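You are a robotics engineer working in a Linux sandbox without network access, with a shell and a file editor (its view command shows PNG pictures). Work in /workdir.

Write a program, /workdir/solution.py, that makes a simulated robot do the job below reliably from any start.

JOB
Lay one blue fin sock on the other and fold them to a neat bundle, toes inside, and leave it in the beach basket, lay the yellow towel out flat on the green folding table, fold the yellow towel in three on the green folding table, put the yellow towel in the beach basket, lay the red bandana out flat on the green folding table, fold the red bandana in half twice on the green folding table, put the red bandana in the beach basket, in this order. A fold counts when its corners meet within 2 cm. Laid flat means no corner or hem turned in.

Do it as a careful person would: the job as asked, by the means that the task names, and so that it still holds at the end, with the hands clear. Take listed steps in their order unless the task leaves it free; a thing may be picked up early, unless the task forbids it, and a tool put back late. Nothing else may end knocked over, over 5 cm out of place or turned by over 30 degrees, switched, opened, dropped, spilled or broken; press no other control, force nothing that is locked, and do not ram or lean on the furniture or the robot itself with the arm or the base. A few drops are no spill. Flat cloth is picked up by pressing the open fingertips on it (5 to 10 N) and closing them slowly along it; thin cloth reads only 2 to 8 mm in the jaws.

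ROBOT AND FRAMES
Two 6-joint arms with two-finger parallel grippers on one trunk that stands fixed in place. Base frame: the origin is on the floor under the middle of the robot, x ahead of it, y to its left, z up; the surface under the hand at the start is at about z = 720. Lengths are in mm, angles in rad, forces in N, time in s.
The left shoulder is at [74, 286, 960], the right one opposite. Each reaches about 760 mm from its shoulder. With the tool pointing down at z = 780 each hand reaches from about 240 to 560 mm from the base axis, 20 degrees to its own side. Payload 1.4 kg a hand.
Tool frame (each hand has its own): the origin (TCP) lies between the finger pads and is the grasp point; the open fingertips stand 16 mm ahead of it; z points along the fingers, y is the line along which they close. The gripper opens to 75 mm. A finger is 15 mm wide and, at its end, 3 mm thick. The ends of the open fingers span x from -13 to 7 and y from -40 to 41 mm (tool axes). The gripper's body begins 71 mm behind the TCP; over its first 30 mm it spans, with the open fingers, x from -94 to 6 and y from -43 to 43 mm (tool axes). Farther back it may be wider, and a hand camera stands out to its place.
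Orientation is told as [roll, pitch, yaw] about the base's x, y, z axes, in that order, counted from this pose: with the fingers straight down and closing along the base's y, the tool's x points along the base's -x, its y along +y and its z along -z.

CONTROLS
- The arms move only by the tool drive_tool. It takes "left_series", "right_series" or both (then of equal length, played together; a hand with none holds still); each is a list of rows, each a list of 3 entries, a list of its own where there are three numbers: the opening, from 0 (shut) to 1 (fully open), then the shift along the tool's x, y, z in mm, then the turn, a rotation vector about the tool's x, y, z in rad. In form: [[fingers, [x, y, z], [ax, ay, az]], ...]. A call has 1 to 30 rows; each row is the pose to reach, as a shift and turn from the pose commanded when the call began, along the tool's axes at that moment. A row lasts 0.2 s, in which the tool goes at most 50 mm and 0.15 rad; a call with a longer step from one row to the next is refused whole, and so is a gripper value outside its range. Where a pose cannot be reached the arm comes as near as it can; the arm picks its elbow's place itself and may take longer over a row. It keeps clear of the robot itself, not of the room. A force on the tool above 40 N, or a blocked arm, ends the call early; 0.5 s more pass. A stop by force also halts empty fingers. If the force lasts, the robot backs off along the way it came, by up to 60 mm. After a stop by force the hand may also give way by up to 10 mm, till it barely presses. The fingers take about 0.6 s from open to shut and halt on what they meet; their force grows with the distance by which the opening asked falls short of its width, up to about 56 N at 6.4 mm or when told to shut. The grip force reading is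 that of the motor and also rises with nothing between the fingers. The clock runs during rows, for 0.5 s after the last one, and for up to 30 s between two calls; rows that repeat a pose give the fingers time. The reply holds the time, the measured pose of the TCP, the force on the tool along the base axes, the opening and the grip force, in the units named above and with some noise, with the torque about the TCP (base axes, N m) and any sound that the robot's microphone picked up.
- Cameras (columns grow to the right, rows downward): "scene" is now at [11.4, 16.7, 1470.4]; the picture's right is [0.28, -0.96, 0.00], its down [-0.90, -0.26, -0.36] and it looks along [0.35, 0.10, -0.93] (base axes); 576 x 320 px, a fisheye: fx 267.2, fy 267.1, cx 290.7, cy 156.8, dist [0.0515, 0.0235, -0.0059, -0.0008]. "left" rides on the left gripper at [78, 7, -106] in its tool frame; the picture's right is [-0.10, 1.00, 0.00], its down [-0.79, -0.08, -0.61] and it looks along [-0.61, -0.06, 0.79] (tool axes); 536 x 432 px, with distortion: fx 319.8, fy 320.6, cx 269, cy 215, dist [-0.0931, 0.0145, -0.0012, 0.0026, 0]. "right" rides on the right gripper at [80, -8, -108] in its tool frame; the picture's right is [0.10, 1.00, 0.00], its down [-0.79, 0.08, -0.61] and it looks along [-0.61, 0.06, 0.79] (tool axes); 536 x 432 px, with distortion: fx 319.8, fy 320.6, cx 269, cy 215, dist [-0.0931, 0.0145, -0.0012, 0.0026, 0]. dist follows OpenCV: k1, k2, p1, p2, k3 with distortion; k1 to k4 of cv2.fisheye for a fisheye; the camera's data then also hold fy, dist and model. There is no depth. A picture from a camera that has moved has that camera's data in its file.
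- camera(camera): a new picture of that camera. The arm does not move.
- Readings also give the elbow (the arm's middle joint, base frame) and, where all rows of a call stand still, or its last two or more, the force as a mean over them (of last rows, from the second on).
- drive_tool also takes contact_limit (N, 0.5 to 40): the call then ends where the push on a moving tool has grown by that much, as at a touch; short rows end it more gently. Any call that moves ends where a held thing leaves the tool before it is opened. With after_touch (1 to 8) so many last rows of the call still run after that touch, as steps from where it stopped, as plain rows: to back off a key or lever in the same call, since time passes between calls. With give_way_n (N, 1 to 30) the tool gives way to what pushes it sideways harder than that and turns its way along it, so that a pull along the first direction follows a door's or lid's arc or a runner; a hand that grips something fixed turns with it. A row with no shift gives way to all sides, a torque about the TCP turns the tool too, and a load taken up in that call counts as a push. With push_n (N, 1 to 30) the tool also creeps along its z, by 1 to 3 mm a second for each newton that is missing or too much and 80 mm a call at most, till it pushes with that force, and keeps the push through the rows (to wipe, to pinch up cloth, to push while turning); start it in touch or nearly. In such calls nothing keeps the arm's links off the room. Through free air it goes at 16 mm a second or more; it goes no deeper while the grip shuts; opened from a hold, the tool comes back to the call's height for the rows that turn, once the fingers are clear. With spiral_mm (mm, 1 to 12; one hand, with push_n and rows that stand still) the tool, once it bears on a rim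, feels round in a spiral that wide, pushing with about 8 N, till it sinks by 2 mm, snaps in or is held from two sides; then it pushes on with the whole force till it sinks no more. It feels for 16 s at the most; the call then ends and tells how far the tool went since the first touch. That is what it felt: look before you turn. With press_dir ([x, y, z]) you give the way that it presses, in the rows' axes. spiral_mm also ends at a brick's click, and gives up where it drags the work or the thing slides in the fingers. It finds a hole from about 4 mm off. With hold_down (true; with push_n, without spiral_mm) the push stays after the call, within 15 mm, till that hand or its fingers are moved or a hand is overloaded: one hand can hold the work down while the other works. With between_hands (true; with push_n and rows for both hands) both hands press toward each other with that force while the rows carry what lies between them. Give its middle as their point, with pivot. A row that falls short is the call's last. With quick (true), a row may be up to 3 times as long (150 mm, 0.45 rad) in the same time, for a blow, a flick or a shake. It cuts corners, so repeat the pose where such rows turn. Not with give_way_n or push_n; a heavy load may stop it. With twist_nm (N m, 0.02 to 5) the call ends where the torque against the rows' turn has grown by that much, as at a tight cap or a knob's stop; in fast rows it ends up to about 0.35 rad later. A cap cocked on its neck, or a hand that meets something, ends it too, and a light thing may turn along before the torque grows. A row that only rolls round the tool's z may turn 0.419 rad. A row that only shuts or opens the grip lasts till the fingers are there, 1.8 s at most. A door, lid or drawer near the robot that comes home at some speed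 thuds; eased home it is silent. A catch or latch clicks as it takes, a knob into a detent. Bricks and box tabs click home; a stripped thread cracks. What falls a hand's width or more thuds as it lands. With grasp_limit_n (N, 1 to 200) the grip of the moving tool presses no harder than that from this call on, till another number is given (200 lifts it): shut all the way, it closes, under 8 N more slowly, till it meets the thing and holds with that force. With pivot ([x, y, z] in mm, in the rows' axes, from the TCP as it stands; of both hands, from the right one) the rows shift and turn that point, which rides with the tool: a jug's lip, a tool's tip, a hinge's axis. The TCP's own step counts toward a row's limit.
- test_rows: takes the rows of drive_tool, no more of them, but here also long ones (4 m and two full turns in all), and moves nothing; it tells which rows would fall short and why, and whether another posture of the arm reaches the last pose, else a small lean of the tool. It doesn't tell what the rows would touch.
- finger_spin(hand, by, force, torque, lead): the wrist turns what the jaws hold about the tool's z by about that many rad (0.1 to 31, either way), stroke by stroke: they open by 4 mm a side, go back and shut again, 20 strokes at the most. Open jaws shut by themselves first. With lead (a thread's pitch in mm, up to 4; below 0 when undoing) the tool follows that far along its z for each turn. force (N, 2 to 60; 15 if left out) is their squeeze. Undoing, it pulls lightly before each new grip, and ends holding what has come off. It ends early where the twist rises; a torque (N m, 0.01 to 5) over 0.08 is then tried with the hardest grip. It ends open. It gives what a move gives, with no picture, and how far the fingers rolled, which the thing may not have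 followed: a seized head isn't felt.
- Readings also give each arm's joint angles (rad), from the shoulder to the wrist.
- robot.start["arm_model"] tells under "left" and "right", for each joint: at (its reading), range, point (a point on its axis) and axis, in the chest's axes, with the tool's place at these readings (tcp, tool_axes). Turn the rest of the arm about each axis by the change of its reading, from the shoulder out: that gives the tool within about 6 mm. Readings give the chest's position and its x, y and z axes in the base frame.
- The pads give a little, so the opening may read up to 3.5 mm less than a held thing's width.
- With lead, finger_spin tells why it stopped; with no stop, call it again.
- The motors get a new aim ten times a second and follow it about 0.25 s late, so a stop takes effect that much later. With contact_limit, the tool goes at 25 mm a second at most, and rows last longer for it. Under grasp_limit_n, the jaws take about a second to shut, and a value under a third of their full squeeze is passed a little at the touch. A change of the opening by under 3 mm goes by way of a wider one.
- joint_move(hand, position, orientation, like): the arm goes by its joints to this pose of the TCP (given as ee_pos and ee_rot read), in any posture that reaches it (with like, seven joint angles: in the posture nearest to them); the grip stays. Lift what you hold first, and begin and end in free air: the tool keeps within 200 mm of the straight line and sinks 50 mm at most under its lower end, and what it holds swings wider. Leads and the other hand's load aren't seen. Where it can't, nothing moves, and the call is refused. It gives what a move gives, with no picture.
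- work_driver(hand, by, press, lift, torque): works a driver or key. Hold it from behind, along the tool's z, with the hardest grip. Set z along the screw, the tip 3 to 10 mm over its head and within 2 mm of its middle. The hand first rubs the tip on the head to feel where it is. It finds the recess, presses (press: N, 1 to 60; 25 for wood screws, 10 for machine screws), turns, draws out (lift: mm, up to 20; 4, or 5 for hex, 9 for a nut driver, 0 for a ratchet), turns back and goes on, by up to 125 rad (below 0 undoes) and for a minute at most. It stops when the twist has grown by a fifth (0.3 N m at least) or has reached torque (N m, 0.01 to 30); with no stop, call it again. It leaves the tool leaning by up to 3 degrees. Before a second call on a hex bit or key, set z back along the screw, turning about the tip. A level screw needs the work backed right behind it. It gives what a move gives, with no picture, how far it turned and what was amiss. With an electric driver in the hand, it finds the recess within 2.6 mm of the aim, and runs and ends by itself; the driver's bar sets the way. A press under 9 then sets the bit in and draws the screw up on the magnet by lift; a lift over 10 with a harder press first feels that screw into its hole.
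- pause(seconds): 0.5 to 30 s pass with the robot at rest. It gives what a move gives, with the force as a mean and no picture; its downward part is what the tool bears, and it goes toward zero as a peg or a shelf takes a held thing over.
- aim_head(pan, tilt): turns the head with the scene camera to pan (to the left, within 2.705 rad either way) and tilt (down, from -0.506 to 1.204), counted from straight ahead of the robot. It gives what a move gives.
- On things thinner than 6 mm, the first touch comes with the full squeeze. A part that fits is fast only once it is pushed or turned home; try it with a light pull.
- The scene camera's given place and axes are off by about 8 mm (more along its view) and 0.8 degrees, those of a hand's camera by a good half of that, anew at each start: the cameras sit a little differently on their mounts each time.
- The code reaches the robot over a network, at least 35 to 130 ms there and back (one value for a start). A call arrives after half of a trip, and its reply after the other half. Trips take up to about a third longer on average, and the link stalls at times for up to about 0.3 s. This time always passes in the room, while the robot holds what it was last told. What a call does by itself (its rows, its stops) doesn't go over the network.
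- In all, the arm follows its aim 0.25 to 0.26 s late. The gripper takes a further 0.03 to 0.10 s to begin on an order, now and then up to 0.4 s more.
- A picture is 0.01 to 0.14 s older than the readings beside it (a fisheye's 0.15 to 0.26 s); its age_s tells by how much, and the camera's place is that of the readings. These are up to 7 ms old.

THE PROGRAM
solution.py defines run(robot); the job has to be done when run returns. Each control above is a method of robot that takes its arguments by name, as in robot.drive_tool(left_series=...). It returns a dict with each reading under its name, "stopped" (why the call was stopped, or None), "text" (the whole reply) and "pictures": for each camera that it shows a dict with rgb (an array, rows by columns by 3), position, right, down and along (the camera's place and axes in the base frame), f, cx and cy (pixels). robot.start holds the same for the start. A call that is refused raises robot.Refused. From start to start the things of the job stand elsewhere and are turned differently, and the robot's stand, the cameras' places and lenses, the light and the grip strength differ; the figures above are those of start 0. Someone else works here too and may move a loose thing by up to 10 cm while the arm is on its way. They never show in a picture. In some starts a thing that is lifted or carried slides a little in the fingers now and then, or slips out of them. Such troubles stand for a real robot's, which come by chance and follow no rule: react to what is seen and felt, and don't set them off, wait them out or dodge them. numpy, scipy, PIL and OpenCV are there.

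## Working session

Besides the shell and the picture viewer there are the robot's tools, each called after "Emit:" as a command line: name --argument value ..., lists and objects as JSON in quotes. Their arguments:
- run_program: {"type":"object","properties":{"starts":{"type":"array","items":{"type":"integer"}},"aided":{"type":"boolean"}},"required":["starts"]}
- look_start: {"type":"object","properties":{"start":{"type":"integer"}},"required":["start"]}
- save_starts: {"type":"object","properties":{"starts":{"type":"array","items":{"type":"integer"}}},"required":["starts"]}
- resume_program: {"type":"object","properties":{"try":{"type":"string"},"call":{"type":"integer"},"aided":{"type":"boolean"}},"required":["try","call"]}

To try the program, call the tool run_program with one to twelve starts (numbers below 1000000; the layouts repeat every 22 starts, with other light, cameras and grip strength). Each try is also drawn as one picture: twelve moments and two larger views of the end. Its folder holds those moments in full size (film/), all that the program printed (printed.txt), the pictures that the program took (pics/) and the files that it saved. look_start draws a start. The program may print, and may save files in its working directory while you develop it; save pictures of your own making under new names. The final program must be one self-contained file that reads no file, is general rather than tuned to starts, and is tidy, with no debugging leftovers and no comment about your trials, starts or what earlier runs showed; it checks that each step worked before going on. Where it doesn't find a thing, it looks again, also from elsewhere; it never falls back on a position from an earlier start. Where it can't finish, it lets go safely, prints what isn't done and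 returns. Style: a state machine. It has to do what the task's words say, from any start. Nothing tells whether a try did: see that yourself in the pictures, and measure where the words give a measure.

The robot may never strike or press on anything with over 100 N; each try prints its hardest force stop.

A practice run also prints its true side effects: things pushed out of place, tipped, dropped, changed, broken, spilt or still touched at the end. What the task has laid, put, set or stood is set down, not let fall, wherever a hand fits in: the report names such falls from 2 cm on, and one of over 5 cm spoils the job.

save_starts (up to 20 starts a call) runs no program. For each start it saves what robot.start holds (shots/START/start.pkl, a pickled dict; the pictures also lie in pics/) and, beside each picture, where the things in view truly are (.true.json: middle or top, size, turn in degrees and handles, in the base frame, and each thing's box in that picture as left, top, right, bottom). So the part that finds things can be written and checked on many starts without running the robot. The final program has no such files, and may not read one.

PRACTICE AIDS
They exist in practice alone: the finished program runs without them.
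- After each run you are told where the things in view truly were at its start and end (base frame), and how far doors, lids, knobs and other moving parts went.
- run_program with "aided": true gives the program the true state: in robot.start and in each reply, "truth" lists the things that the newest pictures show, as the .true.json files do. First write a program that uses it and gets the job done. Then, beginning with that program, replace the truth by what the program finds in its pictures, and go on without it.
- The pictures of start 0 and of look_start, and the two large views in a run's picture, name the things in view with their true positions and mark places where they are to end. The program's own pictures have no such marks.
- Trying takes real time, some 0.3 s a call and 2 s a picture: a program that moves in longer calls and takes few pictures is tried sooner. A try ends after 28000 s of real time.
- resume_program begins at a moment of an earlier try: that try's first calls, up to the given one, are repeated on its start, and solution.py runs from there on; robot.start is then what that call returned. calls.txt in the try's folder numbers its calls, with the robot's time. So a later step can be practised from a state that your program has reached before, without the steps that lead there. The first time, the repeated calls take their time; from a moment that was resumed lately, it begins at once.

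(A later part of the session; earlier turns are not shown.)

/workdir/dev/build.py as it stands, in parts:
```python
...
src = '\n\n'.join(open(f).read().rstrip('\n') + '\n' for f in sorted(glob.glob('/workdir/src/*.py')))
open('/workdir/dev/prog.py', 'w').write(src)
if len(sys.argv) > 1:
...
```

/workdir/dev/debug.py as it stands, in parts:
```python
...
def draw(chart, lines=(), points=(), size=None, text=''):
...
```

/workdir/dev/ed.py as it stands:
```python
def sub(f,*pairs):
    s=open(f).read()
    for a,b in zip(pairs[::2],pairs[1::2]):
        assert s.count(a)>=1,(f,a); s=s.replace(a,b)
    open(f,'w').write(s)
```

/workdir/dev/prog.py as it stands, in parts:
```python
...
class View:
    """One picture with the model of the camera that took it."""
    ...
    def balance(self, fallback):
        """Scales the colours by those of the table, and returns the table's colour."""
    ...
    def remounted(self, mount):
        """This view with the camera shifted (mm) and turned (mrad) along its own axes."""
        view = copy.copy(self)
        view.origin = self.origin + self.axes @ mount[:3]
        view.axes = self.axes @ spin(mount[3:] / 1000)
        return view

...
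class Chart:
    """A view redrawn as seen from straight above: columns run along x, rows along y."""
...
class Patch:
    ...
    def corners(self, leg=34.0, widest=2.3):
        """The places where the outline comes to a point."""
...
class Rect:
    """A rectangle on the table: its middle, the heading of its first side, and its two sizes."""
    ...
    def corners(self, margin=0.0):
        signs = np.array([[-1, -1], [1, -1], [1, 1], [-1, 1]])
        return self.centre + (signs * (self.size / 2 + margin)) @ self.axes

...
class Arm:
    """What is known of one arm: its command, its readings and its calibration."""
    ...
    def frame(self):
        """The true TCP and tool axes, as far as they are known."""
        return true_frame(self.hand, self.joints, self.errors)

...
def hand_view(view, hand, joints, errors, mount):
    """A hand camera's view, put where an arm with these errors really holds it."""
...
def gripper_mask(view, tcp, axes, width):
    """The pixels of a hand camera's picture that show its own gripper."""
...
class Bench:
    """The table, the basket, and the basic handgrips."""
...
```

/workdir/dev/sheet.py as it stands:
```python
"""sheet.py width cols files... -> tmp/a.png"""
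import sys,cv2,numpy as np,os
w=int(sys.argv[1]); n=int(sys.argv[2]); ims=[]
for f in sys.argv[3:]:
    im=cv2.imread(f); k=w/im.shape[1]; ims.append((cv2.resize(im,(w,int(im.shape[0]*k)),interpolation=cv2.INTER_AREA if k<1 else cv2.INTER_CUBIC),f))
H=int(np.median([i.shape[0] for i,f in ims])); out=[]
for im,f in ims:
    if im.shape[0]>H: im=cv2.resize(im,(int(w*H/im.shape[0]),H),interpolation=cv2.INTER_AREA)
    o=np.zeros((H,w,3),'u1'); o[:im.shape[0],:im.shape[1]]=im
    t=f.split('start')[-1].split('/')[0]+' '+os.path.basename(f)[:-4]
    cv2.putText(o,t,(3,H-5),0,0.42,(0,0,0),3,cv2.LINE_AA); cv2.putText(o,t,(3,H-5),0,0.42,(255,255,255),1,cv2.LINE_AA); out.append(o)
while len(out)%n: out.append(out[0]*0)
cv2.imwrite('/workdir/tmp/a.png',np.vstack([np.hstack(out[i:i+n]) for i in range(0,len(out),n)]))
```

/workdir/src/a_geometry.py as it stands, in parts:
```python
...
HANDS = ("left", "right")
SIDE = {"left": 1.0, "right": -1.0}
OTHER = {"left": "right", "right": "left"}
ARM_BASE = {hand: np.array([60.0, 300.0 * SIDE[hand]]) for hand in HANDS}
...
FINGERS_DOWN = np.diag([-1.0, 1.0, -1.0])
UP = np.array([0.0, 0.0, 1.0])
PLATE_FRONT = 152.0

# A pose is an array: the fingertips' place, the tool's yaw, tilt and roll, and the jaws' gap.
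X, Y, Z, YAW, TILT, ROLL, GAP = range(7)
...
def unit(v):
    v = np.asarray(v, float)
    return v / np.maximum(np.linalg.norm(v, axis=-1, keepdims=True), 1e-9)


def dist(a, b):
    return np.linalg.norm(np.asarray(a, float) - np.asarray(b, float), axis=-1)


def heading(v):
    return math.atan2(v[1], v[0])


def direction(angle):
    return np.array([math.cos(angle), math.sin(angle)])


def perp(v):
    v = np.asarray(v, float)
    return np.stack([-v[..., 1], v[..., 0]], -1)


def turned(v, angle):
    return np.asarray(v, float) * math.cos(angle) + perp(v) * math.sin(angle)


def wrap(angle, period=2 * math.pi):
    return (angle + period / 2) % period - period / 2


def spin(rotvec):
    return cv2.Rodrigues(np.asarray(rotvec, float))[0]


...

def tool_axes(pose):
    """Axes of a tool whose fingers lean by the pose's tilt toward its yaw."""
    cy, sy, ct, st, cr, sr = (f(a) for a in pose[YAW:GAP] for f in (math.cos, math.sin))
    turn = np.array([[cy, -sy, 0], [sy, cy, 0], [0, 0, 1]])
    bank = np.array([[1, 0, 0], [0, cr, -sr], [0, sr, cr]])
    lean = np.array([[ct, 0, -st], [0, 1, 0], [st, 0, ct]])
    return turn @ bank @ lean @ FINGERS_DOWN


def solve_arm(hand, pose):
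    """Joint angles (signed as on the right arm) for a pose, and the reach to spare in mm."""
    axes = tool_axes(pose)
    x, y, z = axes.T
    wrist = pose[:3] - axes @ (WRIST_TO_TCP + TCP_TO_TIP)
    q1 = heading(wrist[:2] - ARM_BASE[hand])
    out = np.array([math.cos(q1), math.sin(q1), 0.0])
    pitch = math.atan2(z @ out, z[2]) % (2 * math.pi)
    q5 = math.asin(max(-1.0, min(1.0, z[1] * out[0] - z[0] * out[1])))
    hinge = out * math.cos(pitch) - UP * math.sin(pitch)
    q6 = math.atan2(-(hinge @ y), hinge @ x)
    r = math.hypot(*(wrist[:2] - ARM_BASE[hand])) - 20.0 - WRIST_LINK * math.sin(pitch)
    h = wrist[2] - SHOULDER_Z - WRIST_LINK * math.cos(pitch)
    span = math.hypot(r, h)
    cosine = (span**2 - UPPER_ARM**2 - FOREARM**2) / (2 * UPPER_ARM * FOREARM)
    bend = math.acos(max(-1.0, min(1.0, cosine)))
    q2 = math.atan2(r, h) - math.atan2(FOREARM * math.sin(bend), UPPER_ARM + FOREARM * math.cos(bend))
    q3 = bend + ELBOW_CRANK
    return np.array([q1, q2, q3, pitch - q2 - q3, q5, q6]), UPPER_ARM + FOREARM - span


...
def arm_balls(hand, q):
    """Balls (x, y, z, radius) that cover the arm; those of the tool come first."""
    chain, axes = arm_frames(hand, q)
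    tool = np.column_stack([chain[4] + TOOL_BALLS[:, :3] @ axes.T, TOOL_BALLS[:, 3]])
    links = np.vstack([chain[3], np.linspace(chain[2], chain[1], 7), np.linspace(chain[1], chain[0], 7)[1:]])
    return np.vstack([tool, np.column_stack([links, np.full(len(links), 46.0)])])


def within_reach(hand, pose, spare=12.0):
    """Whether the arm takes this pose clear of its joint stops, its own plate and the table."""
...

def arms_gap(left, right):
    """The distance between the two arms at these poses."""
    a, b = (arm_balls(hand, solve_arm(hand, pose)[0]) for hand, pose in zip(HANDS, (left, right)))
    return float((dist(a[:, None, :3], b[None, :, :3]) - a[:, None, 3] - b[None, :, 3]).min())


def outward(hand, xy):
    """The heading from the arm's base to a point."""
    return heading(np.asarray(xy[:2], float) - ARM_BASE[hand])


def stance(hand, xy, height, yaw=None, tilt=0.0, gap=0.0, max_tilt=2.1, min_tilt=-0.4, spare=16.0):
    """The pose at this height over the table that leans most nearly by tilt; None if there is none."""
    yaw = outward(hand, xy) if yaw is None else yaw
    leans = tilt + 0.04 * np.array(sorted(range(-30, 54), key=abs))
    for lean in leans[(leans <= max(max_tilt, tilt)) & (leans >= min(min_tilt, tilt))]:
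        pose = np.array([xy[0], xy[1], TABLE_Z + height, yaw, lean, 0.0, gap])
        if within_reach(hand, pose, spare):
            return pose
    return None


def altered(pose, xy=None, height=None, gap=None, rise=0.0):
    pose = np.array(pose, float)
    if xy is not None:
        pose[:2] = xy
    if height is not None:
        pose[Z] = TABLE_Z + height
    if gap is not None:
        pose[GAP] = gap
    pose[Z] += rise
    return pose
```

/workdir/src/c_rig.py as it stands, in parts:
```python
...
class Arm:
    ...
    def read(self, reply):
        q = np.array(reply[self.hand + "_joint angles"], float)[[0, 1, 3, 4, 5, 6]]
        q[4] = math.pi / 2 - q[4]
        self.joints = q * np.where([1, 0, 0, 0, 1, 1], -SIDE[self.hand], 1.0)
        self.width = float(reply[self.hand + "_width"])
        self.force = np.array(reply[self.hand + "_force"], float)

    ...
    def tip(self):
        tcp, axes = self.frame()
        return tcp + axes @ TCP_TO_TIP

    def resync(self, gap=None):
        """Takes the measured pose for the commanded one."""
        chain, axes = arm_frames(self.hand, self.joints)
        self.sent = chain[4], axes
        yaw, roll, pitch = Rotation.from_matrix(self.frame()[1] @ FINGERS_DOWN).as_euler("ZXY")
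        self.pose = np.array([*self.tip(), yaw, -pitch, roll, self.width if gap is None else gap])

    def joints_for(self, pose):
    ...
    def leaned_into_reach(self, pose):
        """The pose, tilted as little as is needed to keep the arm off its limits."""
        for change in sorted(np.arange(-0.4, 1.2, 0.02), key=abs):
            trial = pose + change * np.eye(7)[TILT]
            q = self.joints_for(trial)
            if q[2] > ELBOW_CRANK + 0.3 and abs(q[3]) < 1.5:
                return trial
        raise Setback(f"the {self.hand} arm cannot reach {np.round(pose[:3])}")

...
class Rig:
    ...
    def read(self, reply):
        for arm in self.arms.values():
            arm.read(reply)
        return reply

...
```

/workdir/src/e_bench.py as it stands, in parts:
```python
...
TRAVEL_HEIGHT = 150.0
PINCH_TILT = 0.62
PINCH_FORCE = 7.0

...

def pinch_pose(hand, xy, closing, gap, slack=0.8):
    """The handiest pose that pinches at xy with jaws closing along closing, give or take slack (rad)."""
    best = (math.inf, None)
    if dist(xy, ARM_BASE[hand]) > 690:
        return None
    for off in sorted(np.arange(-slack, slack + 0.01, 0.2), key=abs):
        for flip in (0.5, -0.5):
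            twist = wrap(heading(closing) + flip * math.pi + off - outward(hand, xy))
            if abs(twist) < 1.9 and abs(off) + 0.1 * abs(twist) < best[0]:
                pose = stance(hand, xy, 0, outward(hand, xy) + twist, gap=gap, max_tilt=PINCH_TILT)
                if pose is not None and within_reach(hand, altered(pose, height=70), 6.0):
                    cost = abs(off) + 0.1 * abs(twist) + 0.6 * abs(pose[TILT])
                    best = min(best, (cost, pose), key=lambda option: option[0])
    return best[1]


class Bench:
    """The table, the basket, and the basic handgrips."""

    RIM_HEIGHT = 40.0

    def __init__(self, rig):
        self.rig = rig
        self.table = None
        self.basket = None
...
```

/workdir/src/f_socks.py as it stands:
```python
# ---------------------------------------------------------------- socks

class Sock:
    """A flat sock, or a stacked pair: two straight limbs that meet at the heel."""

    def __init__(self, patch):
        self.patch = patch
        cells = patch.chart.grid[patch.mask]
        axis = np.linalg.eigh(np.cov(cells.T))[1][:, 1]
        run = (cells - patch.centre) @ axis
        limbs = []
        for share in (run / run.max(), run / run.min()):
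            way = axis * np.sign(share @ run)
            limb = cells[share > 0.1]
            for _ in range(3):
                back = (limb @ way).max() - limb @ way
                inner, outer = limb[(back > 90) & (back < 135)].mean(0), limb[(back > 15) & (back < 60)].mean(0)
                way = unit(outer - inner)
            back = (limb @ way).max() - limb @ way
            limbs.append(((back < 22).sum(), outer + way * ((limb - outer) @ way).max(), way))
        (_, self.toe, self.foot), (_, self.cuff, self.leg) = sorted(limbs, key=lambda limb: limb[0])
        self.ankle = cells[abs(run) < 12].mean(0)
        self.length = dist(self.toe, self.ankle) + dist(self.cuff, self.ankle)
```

View /workdir/tmp/b.png

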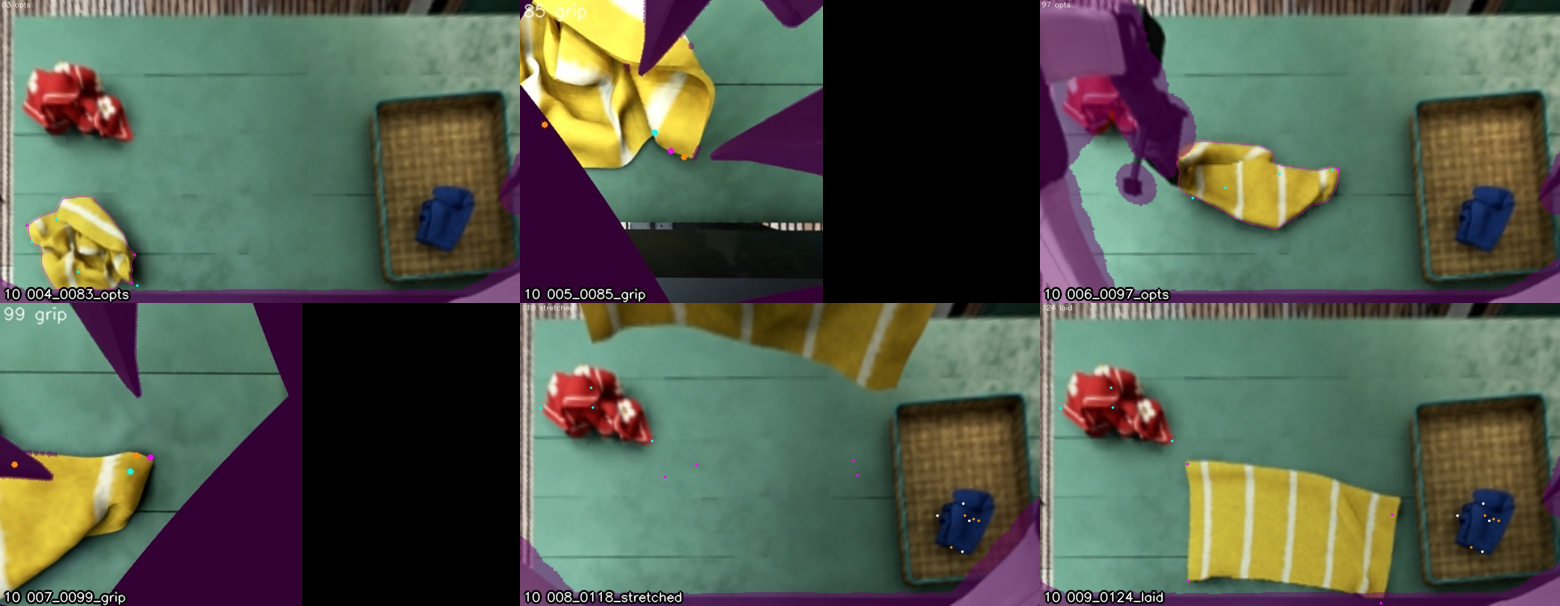

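View /workdir/tmp/a.png

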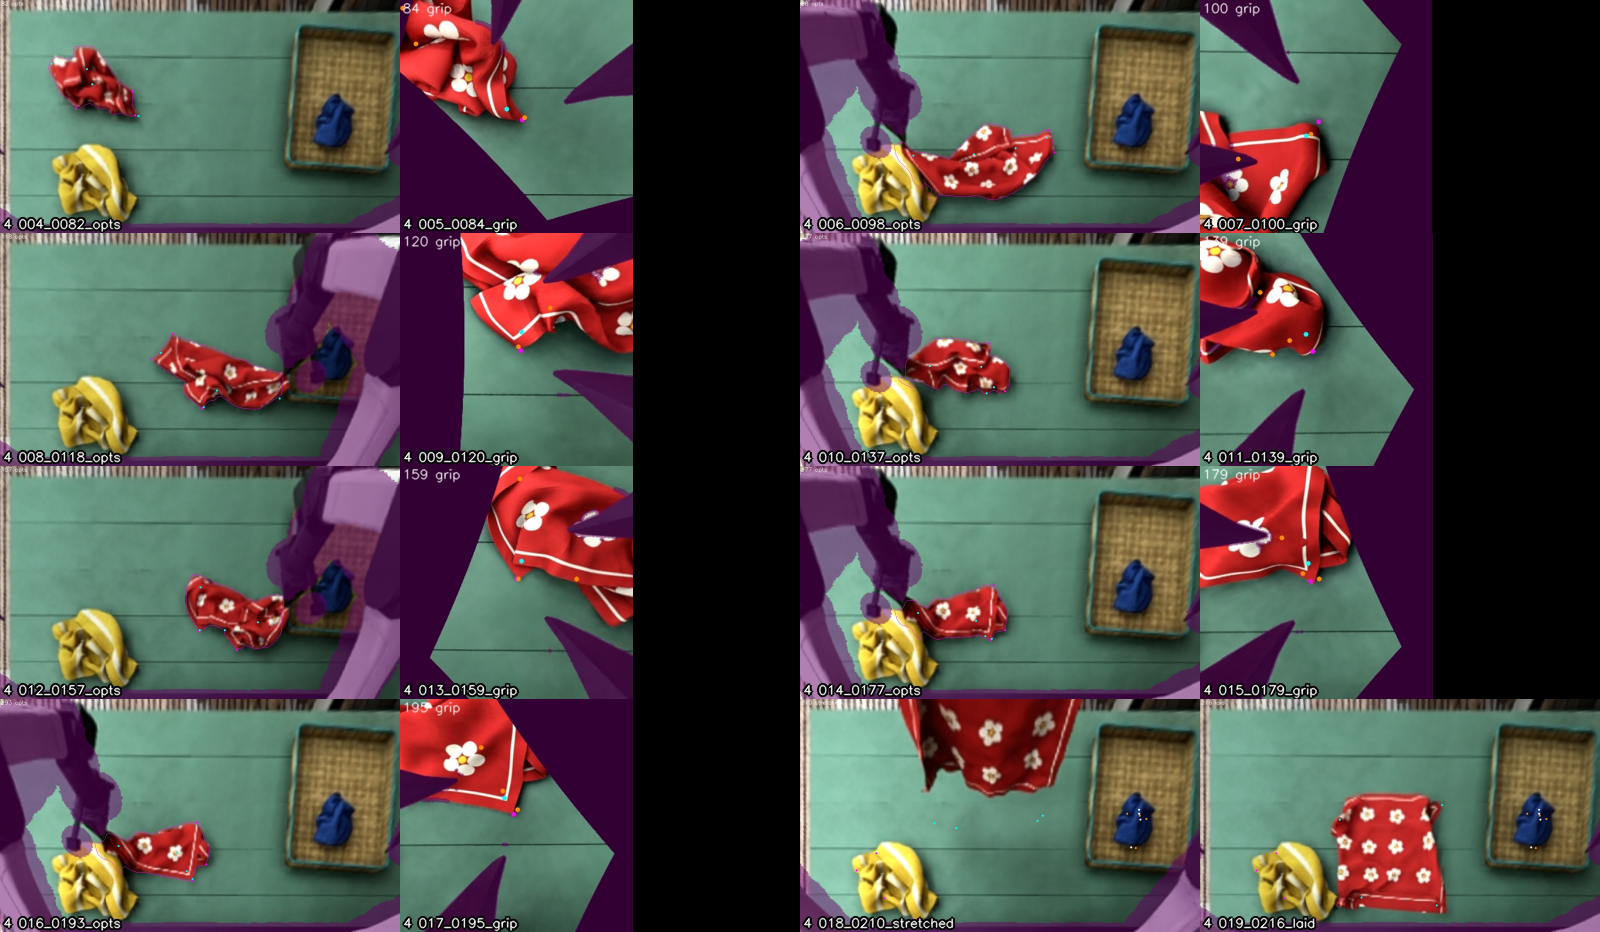

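```bash
cd /workdir && ls runs/007_start4/pics | tail -5; ls runs/007_start4/meta | tail -4; ls runs/007_start10/pics | tail -8; python3 dev/sheet.py 536 3 $(ls runs/007_start4/pics/*.png | tail -2) $(ls runs/007_start10/pics/*.png | tail -2) $(ls runs/007_start4/pics/*.png | sed -n '21,22p'); python3 -c "
import pickle;m=pickle.load(open('runs/007_start10/meta/0124.pkl','rb'))
for t in m['truth']: print(t)"
```

```text
243_scene.png
245_left.json
245_left.png
248_right.json
248_right.png
0210.pkl
0216.pkl
0218.pkl
0221.pkl
137_scene.json
137_scene.png
144_scene.json
144_scene.png
146_left.json
146_left.png
149_right.json
149_right.png
{'name': 'blue fin sock', 'centre': [369.0, -429.0, 739.0], 'corners': [[313.0, -436.0, 725.0], [409.0, -482.0, 729.0], [403.0, -394.0, 728.0], [323.0, -378.0, 725.0]], 'top_z': 766.0, 'own_corners': [[383.0, -451.0, 725.0], [310.0, -419.0, 725.0], [376.0, -471.0, 726.0], [372.0, -483.0, 727.0]], 'lies_open': 0.32, 'neck': [377.0, -384.0, 755.0]}
{'name': 'blue fin sock', 'centre': [365.0, -429.0, 769.0], 'corners': [[286.0, -447.0, 753.0], [394.0, -472.0, 773.0], [423.0, -409.0, 758.0], [312.0, -394.0, 745.0]], 'top_z': 809.0, 'own_corners': [[383.0, -388.0, 745.0], [299.0, -446.0, 745.0], [411.0, -448.0, 755.0], [372.0, -462.0, 761.0]], 'lies_open': 0.32, 'neck': [361.0, -431.0, 789.0]}
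{'name': 'yellow towel', 'centre': [359.0, -2.0, 726.0], 'corners': [[180.0, -210.0, 730.0], [419.0, -248.0, 723.0], [504.0, 240.0, 724.0], [232.0, 239.0, 723.0]], 'top_z': 743.0, 'own_corners': [[180.0, -210.0, 730.0], [385.0, -236.0, 723.0], [504.0, 240.0, 724.0], [232.0, 239.0, 723.0]], 'lies_open': 0.83}
{'name': 'green folding table', 'top': [500.0, -40.0, 720.0], 'size': [1180.0, 680.0], 'yaw': -90.0}
{'name': 'red bandana', 'centre': [618.0, 401.0, 751.0], 'corners': [[557.0, 276.0, 723.0], [631.0, 301.0, 742.0], [634.0, 536.0, 721.0], [620.0, 530.0, 728.0]], 'top_z': 811.0, 'own_corners': [[635.0, 414.0, 721.0], [557.0, 276.0, 723.0], [682.0, 418.0, 742.0], [634.0, 536.0, 721.0]], 'lies_open': 0.14}
{'name': 'beach basket', 'centre': [430.0, -433.0, 740.0], 'size': [290.0, 400.0, 40.0], 'yaw': 95.0, 'tilt': 0, 'foot_top_z': [720.0, 760.0]}
```

View /workdir/tmp/a.png

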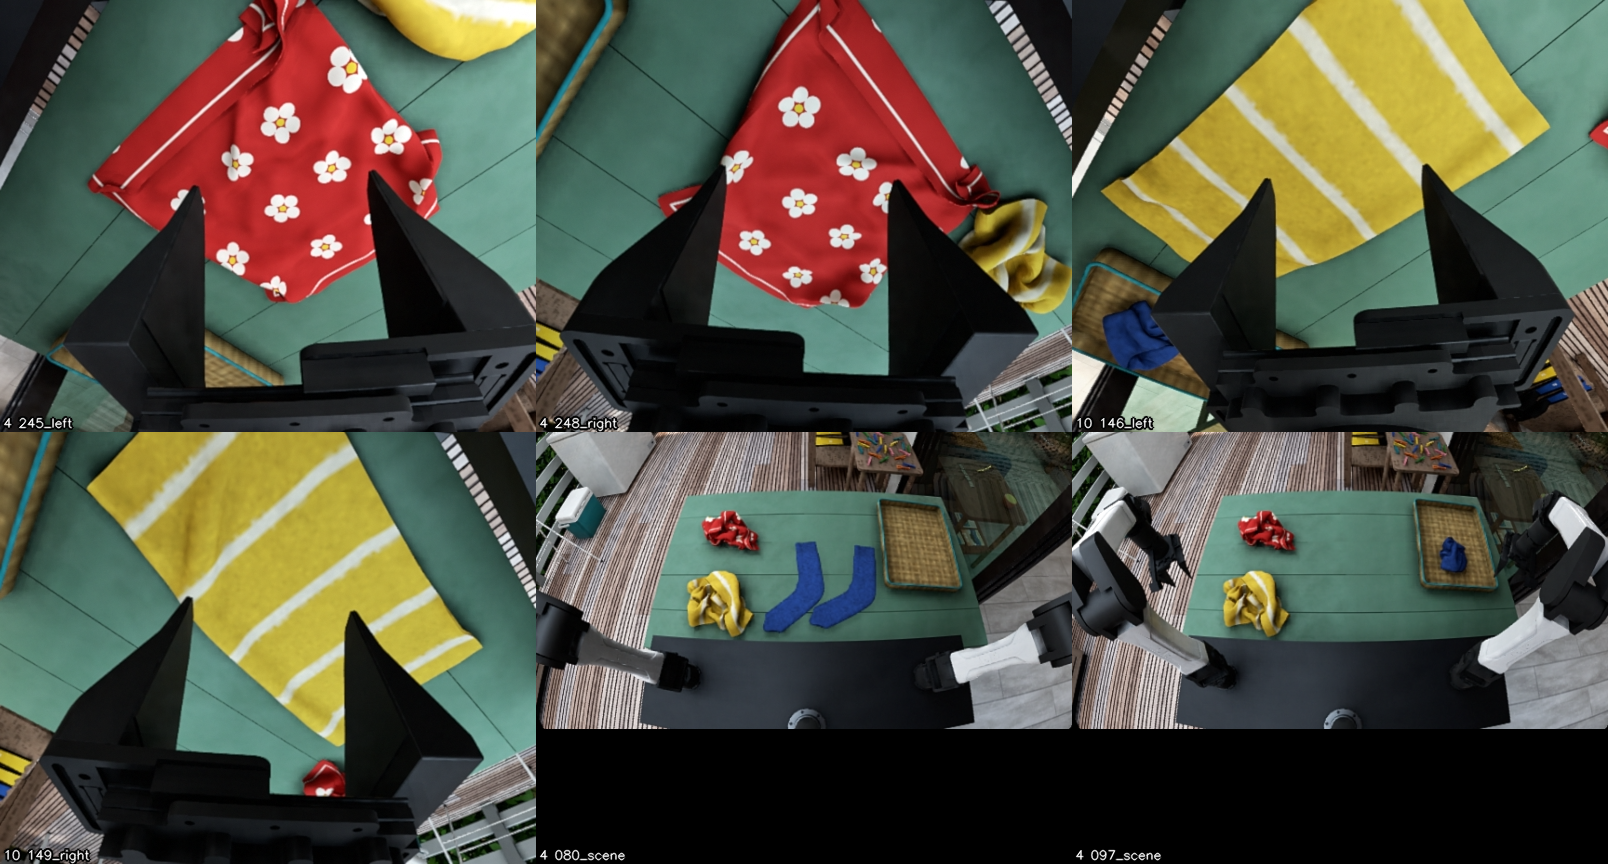

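```bash
cd /workdir && cat > dev/off.py <<'E'
"""offline access to the pictures of a run"""
import sys,glob,pickle,os,numpy as np,cv2
sys.path.insert(0,'/workdir/dev')
import debug
from prog import *
def load(run,cam='scene',lo=0,hi=10**9):
    st=int(run.rstrip('/').split('start')[-1].split('_')[0])
    f=run+'/calib.pkl' if os.path.exists(run+'/calib.pkl') else f'/workdir/dev/cache/{st}.pkl'
    mounts,E,table,basket=pickle.load(open(f,'rb'))
    b=Bench(None); b.table=Rect(*table); b.basket=Rect(*basket)
    for f in sorted(glob.glob(run+'/meta/*.pkl')):
        n=int(f[-8:-4])
        if not lo<=n<=hi: continue
        m=pickle.load(open(f,'rb'))
        if m['camera'] not in cam: continue
        if 'rgb' not in m['picture']:
            k=sorted(glob.glob(run+'/meta/*.pkl')).index(f)
            pics=sorted([p for p in glob.glob(run+'/pics/*.png') if not os.path.basename(p).startswith('000')],key=lambda p:int(os.path.basename(p).split('_')[0]))
            pics=pics[len(pics)-len(glob.glob(run+'/meta/*.pkl')):]
            m['picture']['rgb']=cv2.imread(pics[k])[...,::-1]
        v=View(m['picture']); v.balance(np.array([90.,132,112])); c=m['camera']
        if c=='scene': v=v.remounted(mounts['scene'])
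        else:
            a=Arm(c,m['reply']); a.errors=E[c]; v=hand_view(v,c,a.joints,a.errors,mounts[c]); v.hidden=gripper_mask(v,*a.frame(),a.width)
        T={}
        for t in m['truth'] or []:
            if 'own_corners' in t: T.setdefault(t['name'].split()[0],[]).append(t)
        yield n,v,b,T
def chart(v,b,step=2.0,height=3.0):
    low,_,high,_=b.table.corners(margin=30); return Chart(v,low,high,step,height)
def sheet(ims,cols,w=None):
    if w: ims=[cv2.resize(i,(w,int(i.shape[0]*w/i.shape[1])),interpolation=cv2.INTER_AREA) for i in ims]
    H=max(i.shape[0] for i in ims); W=max(i.shape[1] for i in ims)
    ims=[np.pad(i,((0,H-i.shape[0]),(0,W-i.shape[1]),(0,0))) for i in ims]
    while len(ims)%cols: ims.append(ims[0]*0)
    cv2.imwrite('/workdir/tmp/a.png',np.vstack([np.hstack(ims[i:i+cols]) for i in range(0,len(ims),cols)]))
E
cat > tmp/t1.py <<'E'
import sys; sys.path.insert(0,'/workdir/dev')
from off import *
ims=[]
for run,ns in (('runs/007_start4',(98,118,157,216)),('runs/007_start20',(99,119,139,179)),('runs/007_start14',(113,))):
    for n,v,b,T in load(run):
        if n in ns:
            c=np.array(T['red'][0]['centre'][:2]); ch=Chart(v,c-[200,266],c+[200,266],1.0,3); ims.append(debug.draw(ch,[],[np.array(T['red'][0]['own_corners'])]))
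sheet(ims,3)
E
python3 tmp/t1.py
```

```text
(no output)
```

View /workdir/tmp/a.png

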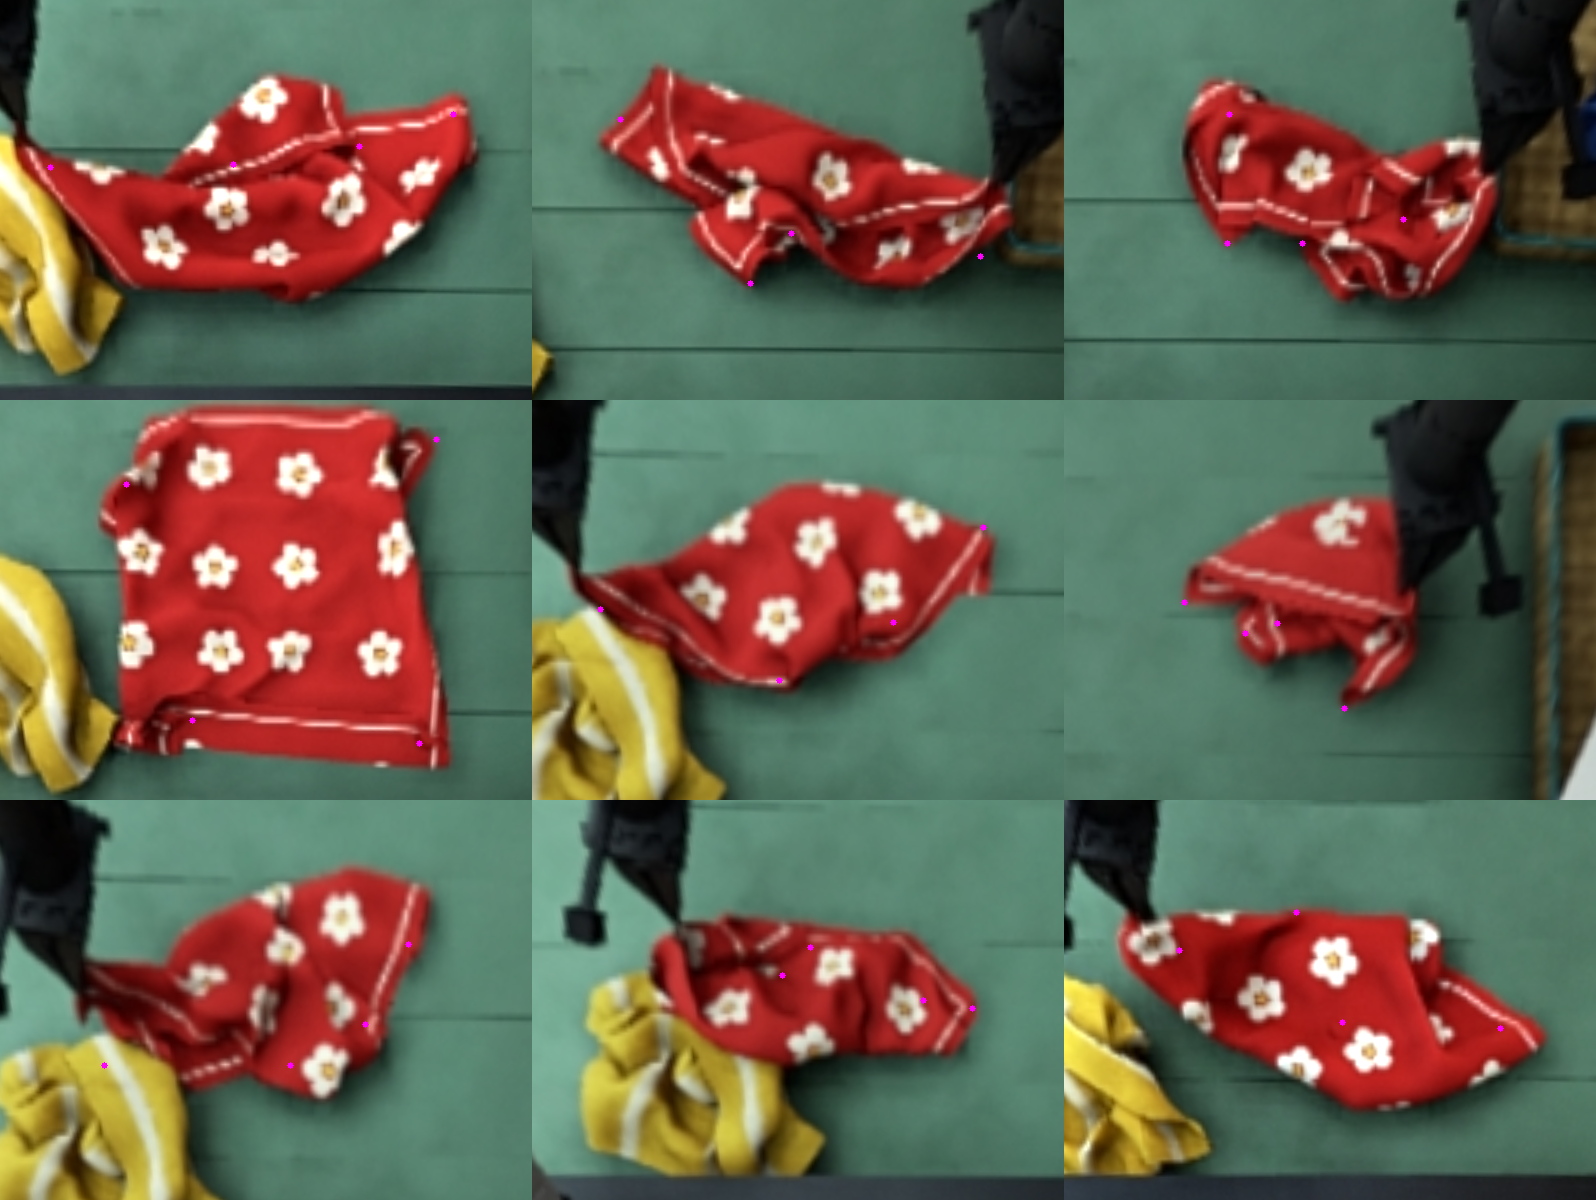

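```bash
cd /workdir && cat dev/ed.py dev/build.py && cat > tmp/e.py <<'E'
import sys; sys.path.insert(0,'dev')
from ed import sub
import re
s=open('src/a_geometry.py').read()
a=s.index('def tool_axes'); b=s.index('def solve_arm')
s=s[:a]+'''def tool_axes(pose):
    """Axes of a tool whose fingers lean by the pose's tilt toward its yaw, and by its roll to the left of that."""
    return spin(pose[YAW] * UP) @ spin([pose[ROLL], -pose[TILT], 0.0]) @ FINGERS_DOWN


def tool_angles(axes):
    """The yaw, tilt and roll that give these axes."""
    lean = unit(axes[:2, 2]) * math.acos(np.clip(-axes[2, 2], -1, 1))
    yaw = heading((spin([*perp(lean), 0.0]) @ axes @ FINGERS_DOWN)[:, 0])
    return (yaw, *turned(lean, -yaw))


'''+s[b:]
a=s.index('def altered')
s=s[:a]+'''def leaned(hand, pose, lean):
    """The pose with the fingers leaning further away from the arm's base."""
    pose = np.array(pose, float)
    pose[TILT:GAP] += lean * direction(outward(hand, pose) - pose[YAW])
    return pose


LEANS = 0.08 * np.array(sorted(range(-6, 28), key=abs))


def poise(hand, xy, height, like=None, turn=0.0, spare=16.0):
    """A pose for carrying: like another, turned, and leaning as the reach demands; None if there is none."""
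    bearing = outward(hand, xy)
    pose = altered([0, 0, 0, bearing, 0, 0, 0] if like is None else like, xy, height, gap=0.0)
    pose[YAW] = bearing + np.clip(pose[YAW] + turn - bearing, -MAX_TWIST, MAX_TWIST)
    return next((trial for trial in (leaned(hand, pose, lean) for lean in LEANS)
                 if within_reach(hand, trial, spare)), None)


'''+s[a:]
s=s.replace('PLATE_FRONT = 152.0\n','PLATE_FRONT = 152.0\nMAX_TWIST = 1.85\n')
open('src/a_geometry.py','w').write(s)
sub('src/c_rig.py','''        yaw, roll, pitch = Rotation.from_matrix(self.frame()[1] @ FINGERS_DOWN).as_euler("ZXY")
        self.pose = np.array([*self.tip(), yaw, -pitch, roll, self.width if gap is None else gap])
''','''        self.pose = np.array([*self.tip(), *tool_angles(self.frame()[1]), self.width if gap is None else gap])
        self.pose[YAW] = self.joints[0] + wrap(self.pose[YAW] - self.joints[0])
''','''            trial = pose + change * np.eye(7)[TILT]
''','''            trial = leaned(self.hand, pose, change)
''')
E
python3 tmp/e.py && python3 dev/build.py && cat > tmp/t1.py <<'E'
import sys; sys.path.insert(0,'/workdir/dev')
from off import *
import time
p=np.array([400,100,800,0.7,0.5,-0.3,0]); print(tool_angles(tool_axes(p)))
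t=time.time()
for i in range(1000): within_reach('left',p)
print(time.time()-t)
for y in (100,240,-100):
  for h in (280,400,500,600):
    r=[(x,poise('left',(x,y),h,np.array([0,0,0,-1.57,0,0,0]))) for x in range(400,900,20)]
    r=[(x,q) for x,q in r if q is not None]; print(y,h,r[0][0],r[-1][0],r[-1][1][3:6])
# side by side
for y in (-250,-185,-80,80,185,250):
  for xn,xf in ((240,405),(280,445),(260,490),(300,530),(240,610)):
    best=[]
    for far in HANDS:
        o=[]
        for yf in (-0.6,-.3,0,.3,.6):
          for yn in (-.6,-.3,0,.3,.6,3.14,-3.14):
            a=stance(far,(xf,y),0,yf,max_tilt=.62); b=stance(OTHER[far],(xn,y),0,yn,max_tilt=.62)
            if a is not None and b is not None:
                g=arms_gap(*((a,b) if far=='left' else (b,a)))
                if g>5: o.append((round(abs(yf)+abs(wrap(yn,3.14)),1),yf,yn,round(g)))
        best.append(min(o,default=None))
    print(y,xn,xf,best)
E
python3 tmp/t1.py
```

```text
def sub(f,*pairs):
    s=open(f).read()
    for a,b in zip(pairs[::2],pairs[1::2]):
        assert s.count(a)>=1,(f,a); s=s.replace(a,b)
    open(f,'w').write(s)
"""build.py [exp file] -> solution.py with debugging (and dev/prog.py);  build.py final -> clean solution.py"""
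import sys, glob, re
src = '\n\n'.join(open(f).read().rstrip('\n') + '\n' for f in sorted(glob.glob('/workdir/src/*.py')))
open('/workdir/dev/prog.py', 'w').write(src)
if len(sys.argv) > 1:
    if sys.argv[1] == 'final':
        out = ''.join(l for l in src.splitlines(True) if not l.rstrip().endswith('# dbg'))
    else:
        out = "import os\nos.environ['OMP_NUM_THREADS']=os.environ['OPENBLAS_NUM_THREADS']='1'\nimport sys; sys.path.insert(0,'/workdir/dev')\n" + src + '\n\n' + open('/workdir/dev/common.py').read() + open(sys.argv[1]).read()
    compile(out, 'solution.py', 'exec'); open('/workdir/solution.py', 'w').write(out)
(0.6999999999999998, np.float64(0.5), np.float64(-0.29999999999999993))
0.11511731147766113
100 280 400 800 [-1.57  0.4   1.47]
100 400 400 780 [-1.57  0.45  1.62]
100 500 400 760 [-1.57  0.53  1.85]
100 600 400 700 [-1.57  0.57  1.83]
240 280 400 820 [-1.57  0.11  1.44]
240 400 400 800 [-1.57  0.13  1.59]
240 500 400 780 [-1.57  0.15  1.83]
240 600 400 740 [-1.57  0.18  2.07]
-100 280 400 720 [-1.57  0.83  1.37]
-100 400 400 700 [-1.57  0.93  1.49]
-100 500 400 660 [-1.57  1.02  1.53]
-100 600 400 600 [-1.57  1.19  1.61]
-250 240 405 [None, None]
-250 280 445 [None, None]
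-250 260 490 [None, None]
-250 300 530 [None, None]
-250 240 610 [None, None]
-185 240 405 [None, (1.2, 0.6, 0.6, 12)]
-185 280 445 [None, None]
-185 260 490 [None, (0.3, -0.3, -3.14, 6)]
-185 300 530 [None, (0.6, 0, -0.6, 7)]
-185 240 610 [None, (0.6, 0, 0.6, 38)]
-80 240 405 [(1.2, -0.6, -0.6, 11), (1.2, 0.6, 0.6, 12)]
-80 280 445 [None, (1.2, -0.6, -0.6, 6)]
-80 260 490 [(0.6, -0.6, 0, 9), (0.0, 0, -3.14, 7)]
-80 300 530 [(0.6, -0.6, 0, 20), (0.6, -0.3, 0.3, 14)]
-80 240 610 [None, (0.0, 0, 0, 8)]
80 240 405 [(1.2, -0.6, -0.6, 12), (1.2, 0.6, 0.6, 11)]
80 280 445 [(1.2, -0.6, -0.6, 6), None]
80 260 490 [(0.0, 0, 3.14, 7), (0.6, 0.6, 0, 9)]
80 300 530 [(0.6, -0.3, -0.3, 11), (0.6, 0.6, 0, 20)]
80 240 610 [(0.0, 0, 0, 8), None]
185 240 405 [(1.2, -0.6, -0.6, 12), None]
185 280 445 [None, None]
185 260 490 [(0.3, 0.3, -3.14, 6), None]
185 300 530 [(0.6, 0, 0.6, 7), None]
185 240 610 [(0.6, 0, -0.6, 38), None]
250 240 405 [None, None]
250 280 445 [None, None]
250 260 490 [None, None]
250 300 530 [None, None]
250 240 610 [None, None]
```

```bash
cd /workdir && cat > src/e_plan.py <<'E'
# ---------------------------------------------------------------- planning grips

PINCH_TILT = 0.62


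class Spot:
    """A place to pinch: a point, the ways into the cloth from it, and the way that the jaws should close."""

    MARGIN = 5.0

    def __init__(self, point, closing, ways=(), gap=36.0, slack=1.6):
        self.point, self.closing, self.ways = np.array(point, float), unit(closing), list(ways)
        self.gap, self.slack = gap, slack

    def centre(self, yaw):
        """Where to pinch with this yaw so that both fingertips stand on the cloth."""
        jaws = perp(direction(yaw))
        return self.point + sum(way * (self.MARGIN + max(self.gap / 2 * abs(jaws @ way), 8.0)) for way in self.ways)

    def options(self, hand, tilts=(0.0,)):
        """The poses with which this hand can pinch here, each with its awkwardness, handiest first."""
        if dist(self.point, ARM_BASE[hand]) > 670:
            return []
        bearing, found = outward(hand, self.point), []
        for step in range(24):
            off = abs(wrap(step * math.pi / 12, math.pi))
            twist = wrap(heading(perp(self.closing)) + step * math.pi / 12 - bearing)
            if off > self.slack or abs(twist) > MAX_TWIST:
                continue
            for tilt in tilts:
                pose = stance(hand, self.centre(bearing + twist), 0, bearing + twist, tilt, self.gap, PINCH_TILT)
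                if pose is not None and within_reach(hand, altered(pose, height=70), 6.0):
                    found.append((0.6 * off**2 + 0.1 * abs(twist) + 0.5 * abs(pose[TILT]), pose))
        return sorted(found, key=lambda option: option[0])


def one_hand_grips(spot):
    """The ways to pinch a spot, as (hand, pose), handiest first."""
    options = [(cost + dist(pose[:2], ARM_BASE[hand]) / 1000, hand, pose)
               for hand in HANDS for cost, pose in spot.options(hand)]
    return [option[1:] for option in sorted(options, key=lambda option: option[0])]


def squaring_turn(left, right):
    """The turn that brings the line between two points across the table, the first one to the left."""
    return wrap(math.pi / 2 - heading(left[:2] - right[:2]))


def two_hand_grip(first, second):
    """The handiest way to pinch two spots and then hold them side by side, as {hand: (spot, pose)}."""
    ranked = []
    for spots in ((first, second), (second, first)):
        turn = squaring_turn(spots[0].point, spots[1].point)
        if abs(turn) > 1.8:
            continue
        sides = []
        for hand, spot in zip(HANDS, spots):
            sides.append([(cost + max(0.0, abs(pose[YAW] + turn + 0.6 * SIDE[hand]) - MAX_TWIST), spot, pose,
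                           arm_balls(hand, solve_arm(hand, pose)[0]))
                          for cost, pose in spot.options(hand, (0.0, 0.4))])
        ranked += [(left[0] + right[0] + 0.2 * abs(turn), left, right) for left, right in itertools.product(*sides)]
    for _, left, right in sorted(ranked, key=lambda option: option[0]):
        if balls_gap(left[3], right[3]) > 14:
            return {"left": left[1:3], "right": right[1:3]}
    return None
E
git status 2>/dev/null | head -1; mv src/e_bench.py src/f_bench.py; mv src/f_socks.py src/h_socks.py
cat > tmp/e.py <<'E'
import sys; sys.path.insert(0,'dev')
from ed import sub
s=open('src/f_bench.py').read()
a=s.index('def pinch_pose'); b=s.index('class Bench')
s=(s[:a]+s[b:]).replace('PINCH_TILT = 0.62\n','')
open('src/f_bench.py','w').write(s)
sub('src/a_geometry.py','''def arms_gap(left, right):
    """The distance between the two arms at these poses."""
    a, b = (arm_balls(hand, solve_arm(hand, pose)[0]) for hand, pose in zip(HANDS, (left, right)))
    return float((dist(a[:, None, :3], b[None, :, :3]) - a[:, None, 3] - b[None, :, 3]).min())
''','''def balls_gap(a, b):
    return float((dist(a[:, None, :3], b[None, :, :3]) - a[:, None, 3] - b[None, :, 3]).min())


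def arms_gap(poses):
    """The distance between the two arms at these poses."""
    return balls_gap(*(arm_balls(hand, solve_arm(hand, poses[hand])[0]) for hand in HANDS))
''','''    leans = tilt + 0.04 * np.array(sorted(range(-30, 54), key=abs))
''','''    leans = tilt + 0.1 * np.array(sorted(range(-12, 22), key=abs))
''')
E
python3 tmp/e.py && python3 dev/build.py && cat > tmp/t1.py <<'E'
import sys; sys.path.insert(0,'/workdir/dev')
from off import *
import time
for y in (0,100,205):
  for xn,xf in ((215,420),(280,485),(350,555),(420,625),(215,490),(215,625)):
    t=time.time(); g=two_hand_grip(Spot((xn,y),(0,1),np.array([(1,0),(0,-1)])),Spot((xf,y),(0,1),np.array([(-1,0),(0,-1)])))
    print(y,xn,xf,g and [(h[0],g[h][1][[0,1,3,4]]) for h in g],round(time.time()-t,2))
for x in (215,300,450,550,600,640):
  for w in (60,100,136,205):
    g=two_hand_grip(*[Spot((x,w*s),(1,0),np.array([(1 if x<400 else -1,0),(0,-s)])) for s in (1,-1)])
    print(x,w,g and [(h[0],g[h][1][[0,1,3,4]]) for h in g])
E
python3 tmp/t1.py | dev/lg
```

```text
0 215 420 [l [402.27 -17.73 -2.36 0.4 ] r [235.59 -14  1.05 0 ]] 0.09
0 280 485 [l [294  -20.59 -0.52 0.2 ] r [471  -20.59 0.52 0.1 ]] 0.05
0 350 555 [l [541  -20.59 -0.52 0.5 ] r [363  -22.39 0.26 0.4 ]] 0.05
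0 420 625 [l [433  -22.39 -0.26 0.4 ] r [611  -20.59 0.52 0.6 ]] 0.04
0 215 490 [l [228  -22.39 0.26 -0.4 ] r [476  -20.59 0.52 0.2 ]] 0.08
0 215 625 [l [228  -23  0  -0.4] r [612  -22.39 0.26 0.6 ]] 0.07
100 215 420 [l [232.73 82.27 0.79 -0.2 ] r [406  79.41 0.52 0.2 ]] 0.08
100 280 485 [l [472  77.61 -0.26 0 ] r [297.73 82.27 0.79 0.4 ]] 0.05
100 350 555 [l [541  79.41 -0.52 0.3 ] r [363  77.61 0.26 0.4 ]] 0.06
100 420 625 [l [611  79.41 -0.52 0.5 ] r [433  77.61 0.26 0.4 ]] 0.04
100 215 490 [l [477  77.61 -0.26 0 ] r [229  79.41 -0.52 -0.3 ]] 0.08
100 215 625 [l [612  77.61 -0.26 0.5 ] r [228  77  0  -0.4]] 0.07
205 215 420 [l [402.27 187.27 -0.79 0 ] r [229  184.41 -0.52 -0.3 ]] 0.07
205 280 485 [l [472  182.61 -0.26 0 ] r [297.73 187.27 0.79 0.4 ]] 0.05
205 350 555 [l [542  182.61 -0.26 0.1 ] r [363  182.61 0.26 0.5 ]] 0.04
205 420 625 [l [612  182.61 -0.26 0.4 ] r [434  184.41 0.52 0.6 ]] 0.03
205 215 490 [l [477  182.61 -0.26 0 ] r [229  184.41 -0.52 -0.3 ]] 0.06
205 215 625 [l [612  182.61 -0.26 0.4 ] r [229  184.41 -0.52 -0.3 ]] 0.06
215 60 [l [235.59 46  -2.09 0.4 ] r [229  -39.41 -0.52 -0.3 ]]
215 100 [l [238  87  -1.57 0 ] r [238  -87  1.57 0.4 ]]
215 136 [l [238  123  -1.57 0 ] r [238  -123  1.57 0 ]]
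215 205 [l [238  192  -1.57 0 ] r [238  -192  1.57 0 ]]
300 60 None
300 100 [l [323  87  -1.57 0 ] r [323  -87  1.57 0.4 ]]
300 136 [l [323  123  -1.57 0 ] r [323  -123  1.57 0 ]]
300 205 [l [323  192  -1.57 0 ] r [323  -192  1.57 0 ]]
450 60 None
450 100 [l [427  87  -1.57 0 ] r [427  -87  1.57 0.4 ]]
450 136 [l [427  123  -1.57 0 ] r [427  -123  1.57 0 ]]
450 205 [l [427  192  -1.57 0 ] r [427  -192  1.57 0 ]]
550 60 [l [527.61 47  -1.31 0.4 ] r [527.61 -47  1.83 0.5 ]]
550 100 [l [527  87  -1.57 0.2 ] r [527  -87  1.57 0.2 ]]
550 136 [l [527  123  -1.57 0 ] r [527  -123  1.57 0 ]]
550 205 [l [527  192  -1.57 0 ] r [527  -192  1.57 0 ]]
600 60 [l [577.61 47  -1.31 0.6 ] r [577.61 -47  1.31 0.6 ]]
600 100 [l [577.61 87  -1.31 0.5 ] r [577.61 -87  1.31 0.5 ]]
600 136 [l [577.61 123  -1.31 0.4 ] r [577.61 -123  1.31 0.4 ]]
600 205 [l [577.61 192  -1.31 0.3 ] r [577.61 -192  1.31 0.3 ]]
640 60 None
640 100 [l [619.41 86  -1.05 0.6 ] r [619.41 -86  1.05 0.6 ]]
640 136 [l [619.41 122  -1.05 0.6 ] r [619.41 -122  1.05 0.6 ]]
640 205 [l [619.41 191  -1.05 0.5 ] r [619.41 -191  1.05 0.5 ]]
```

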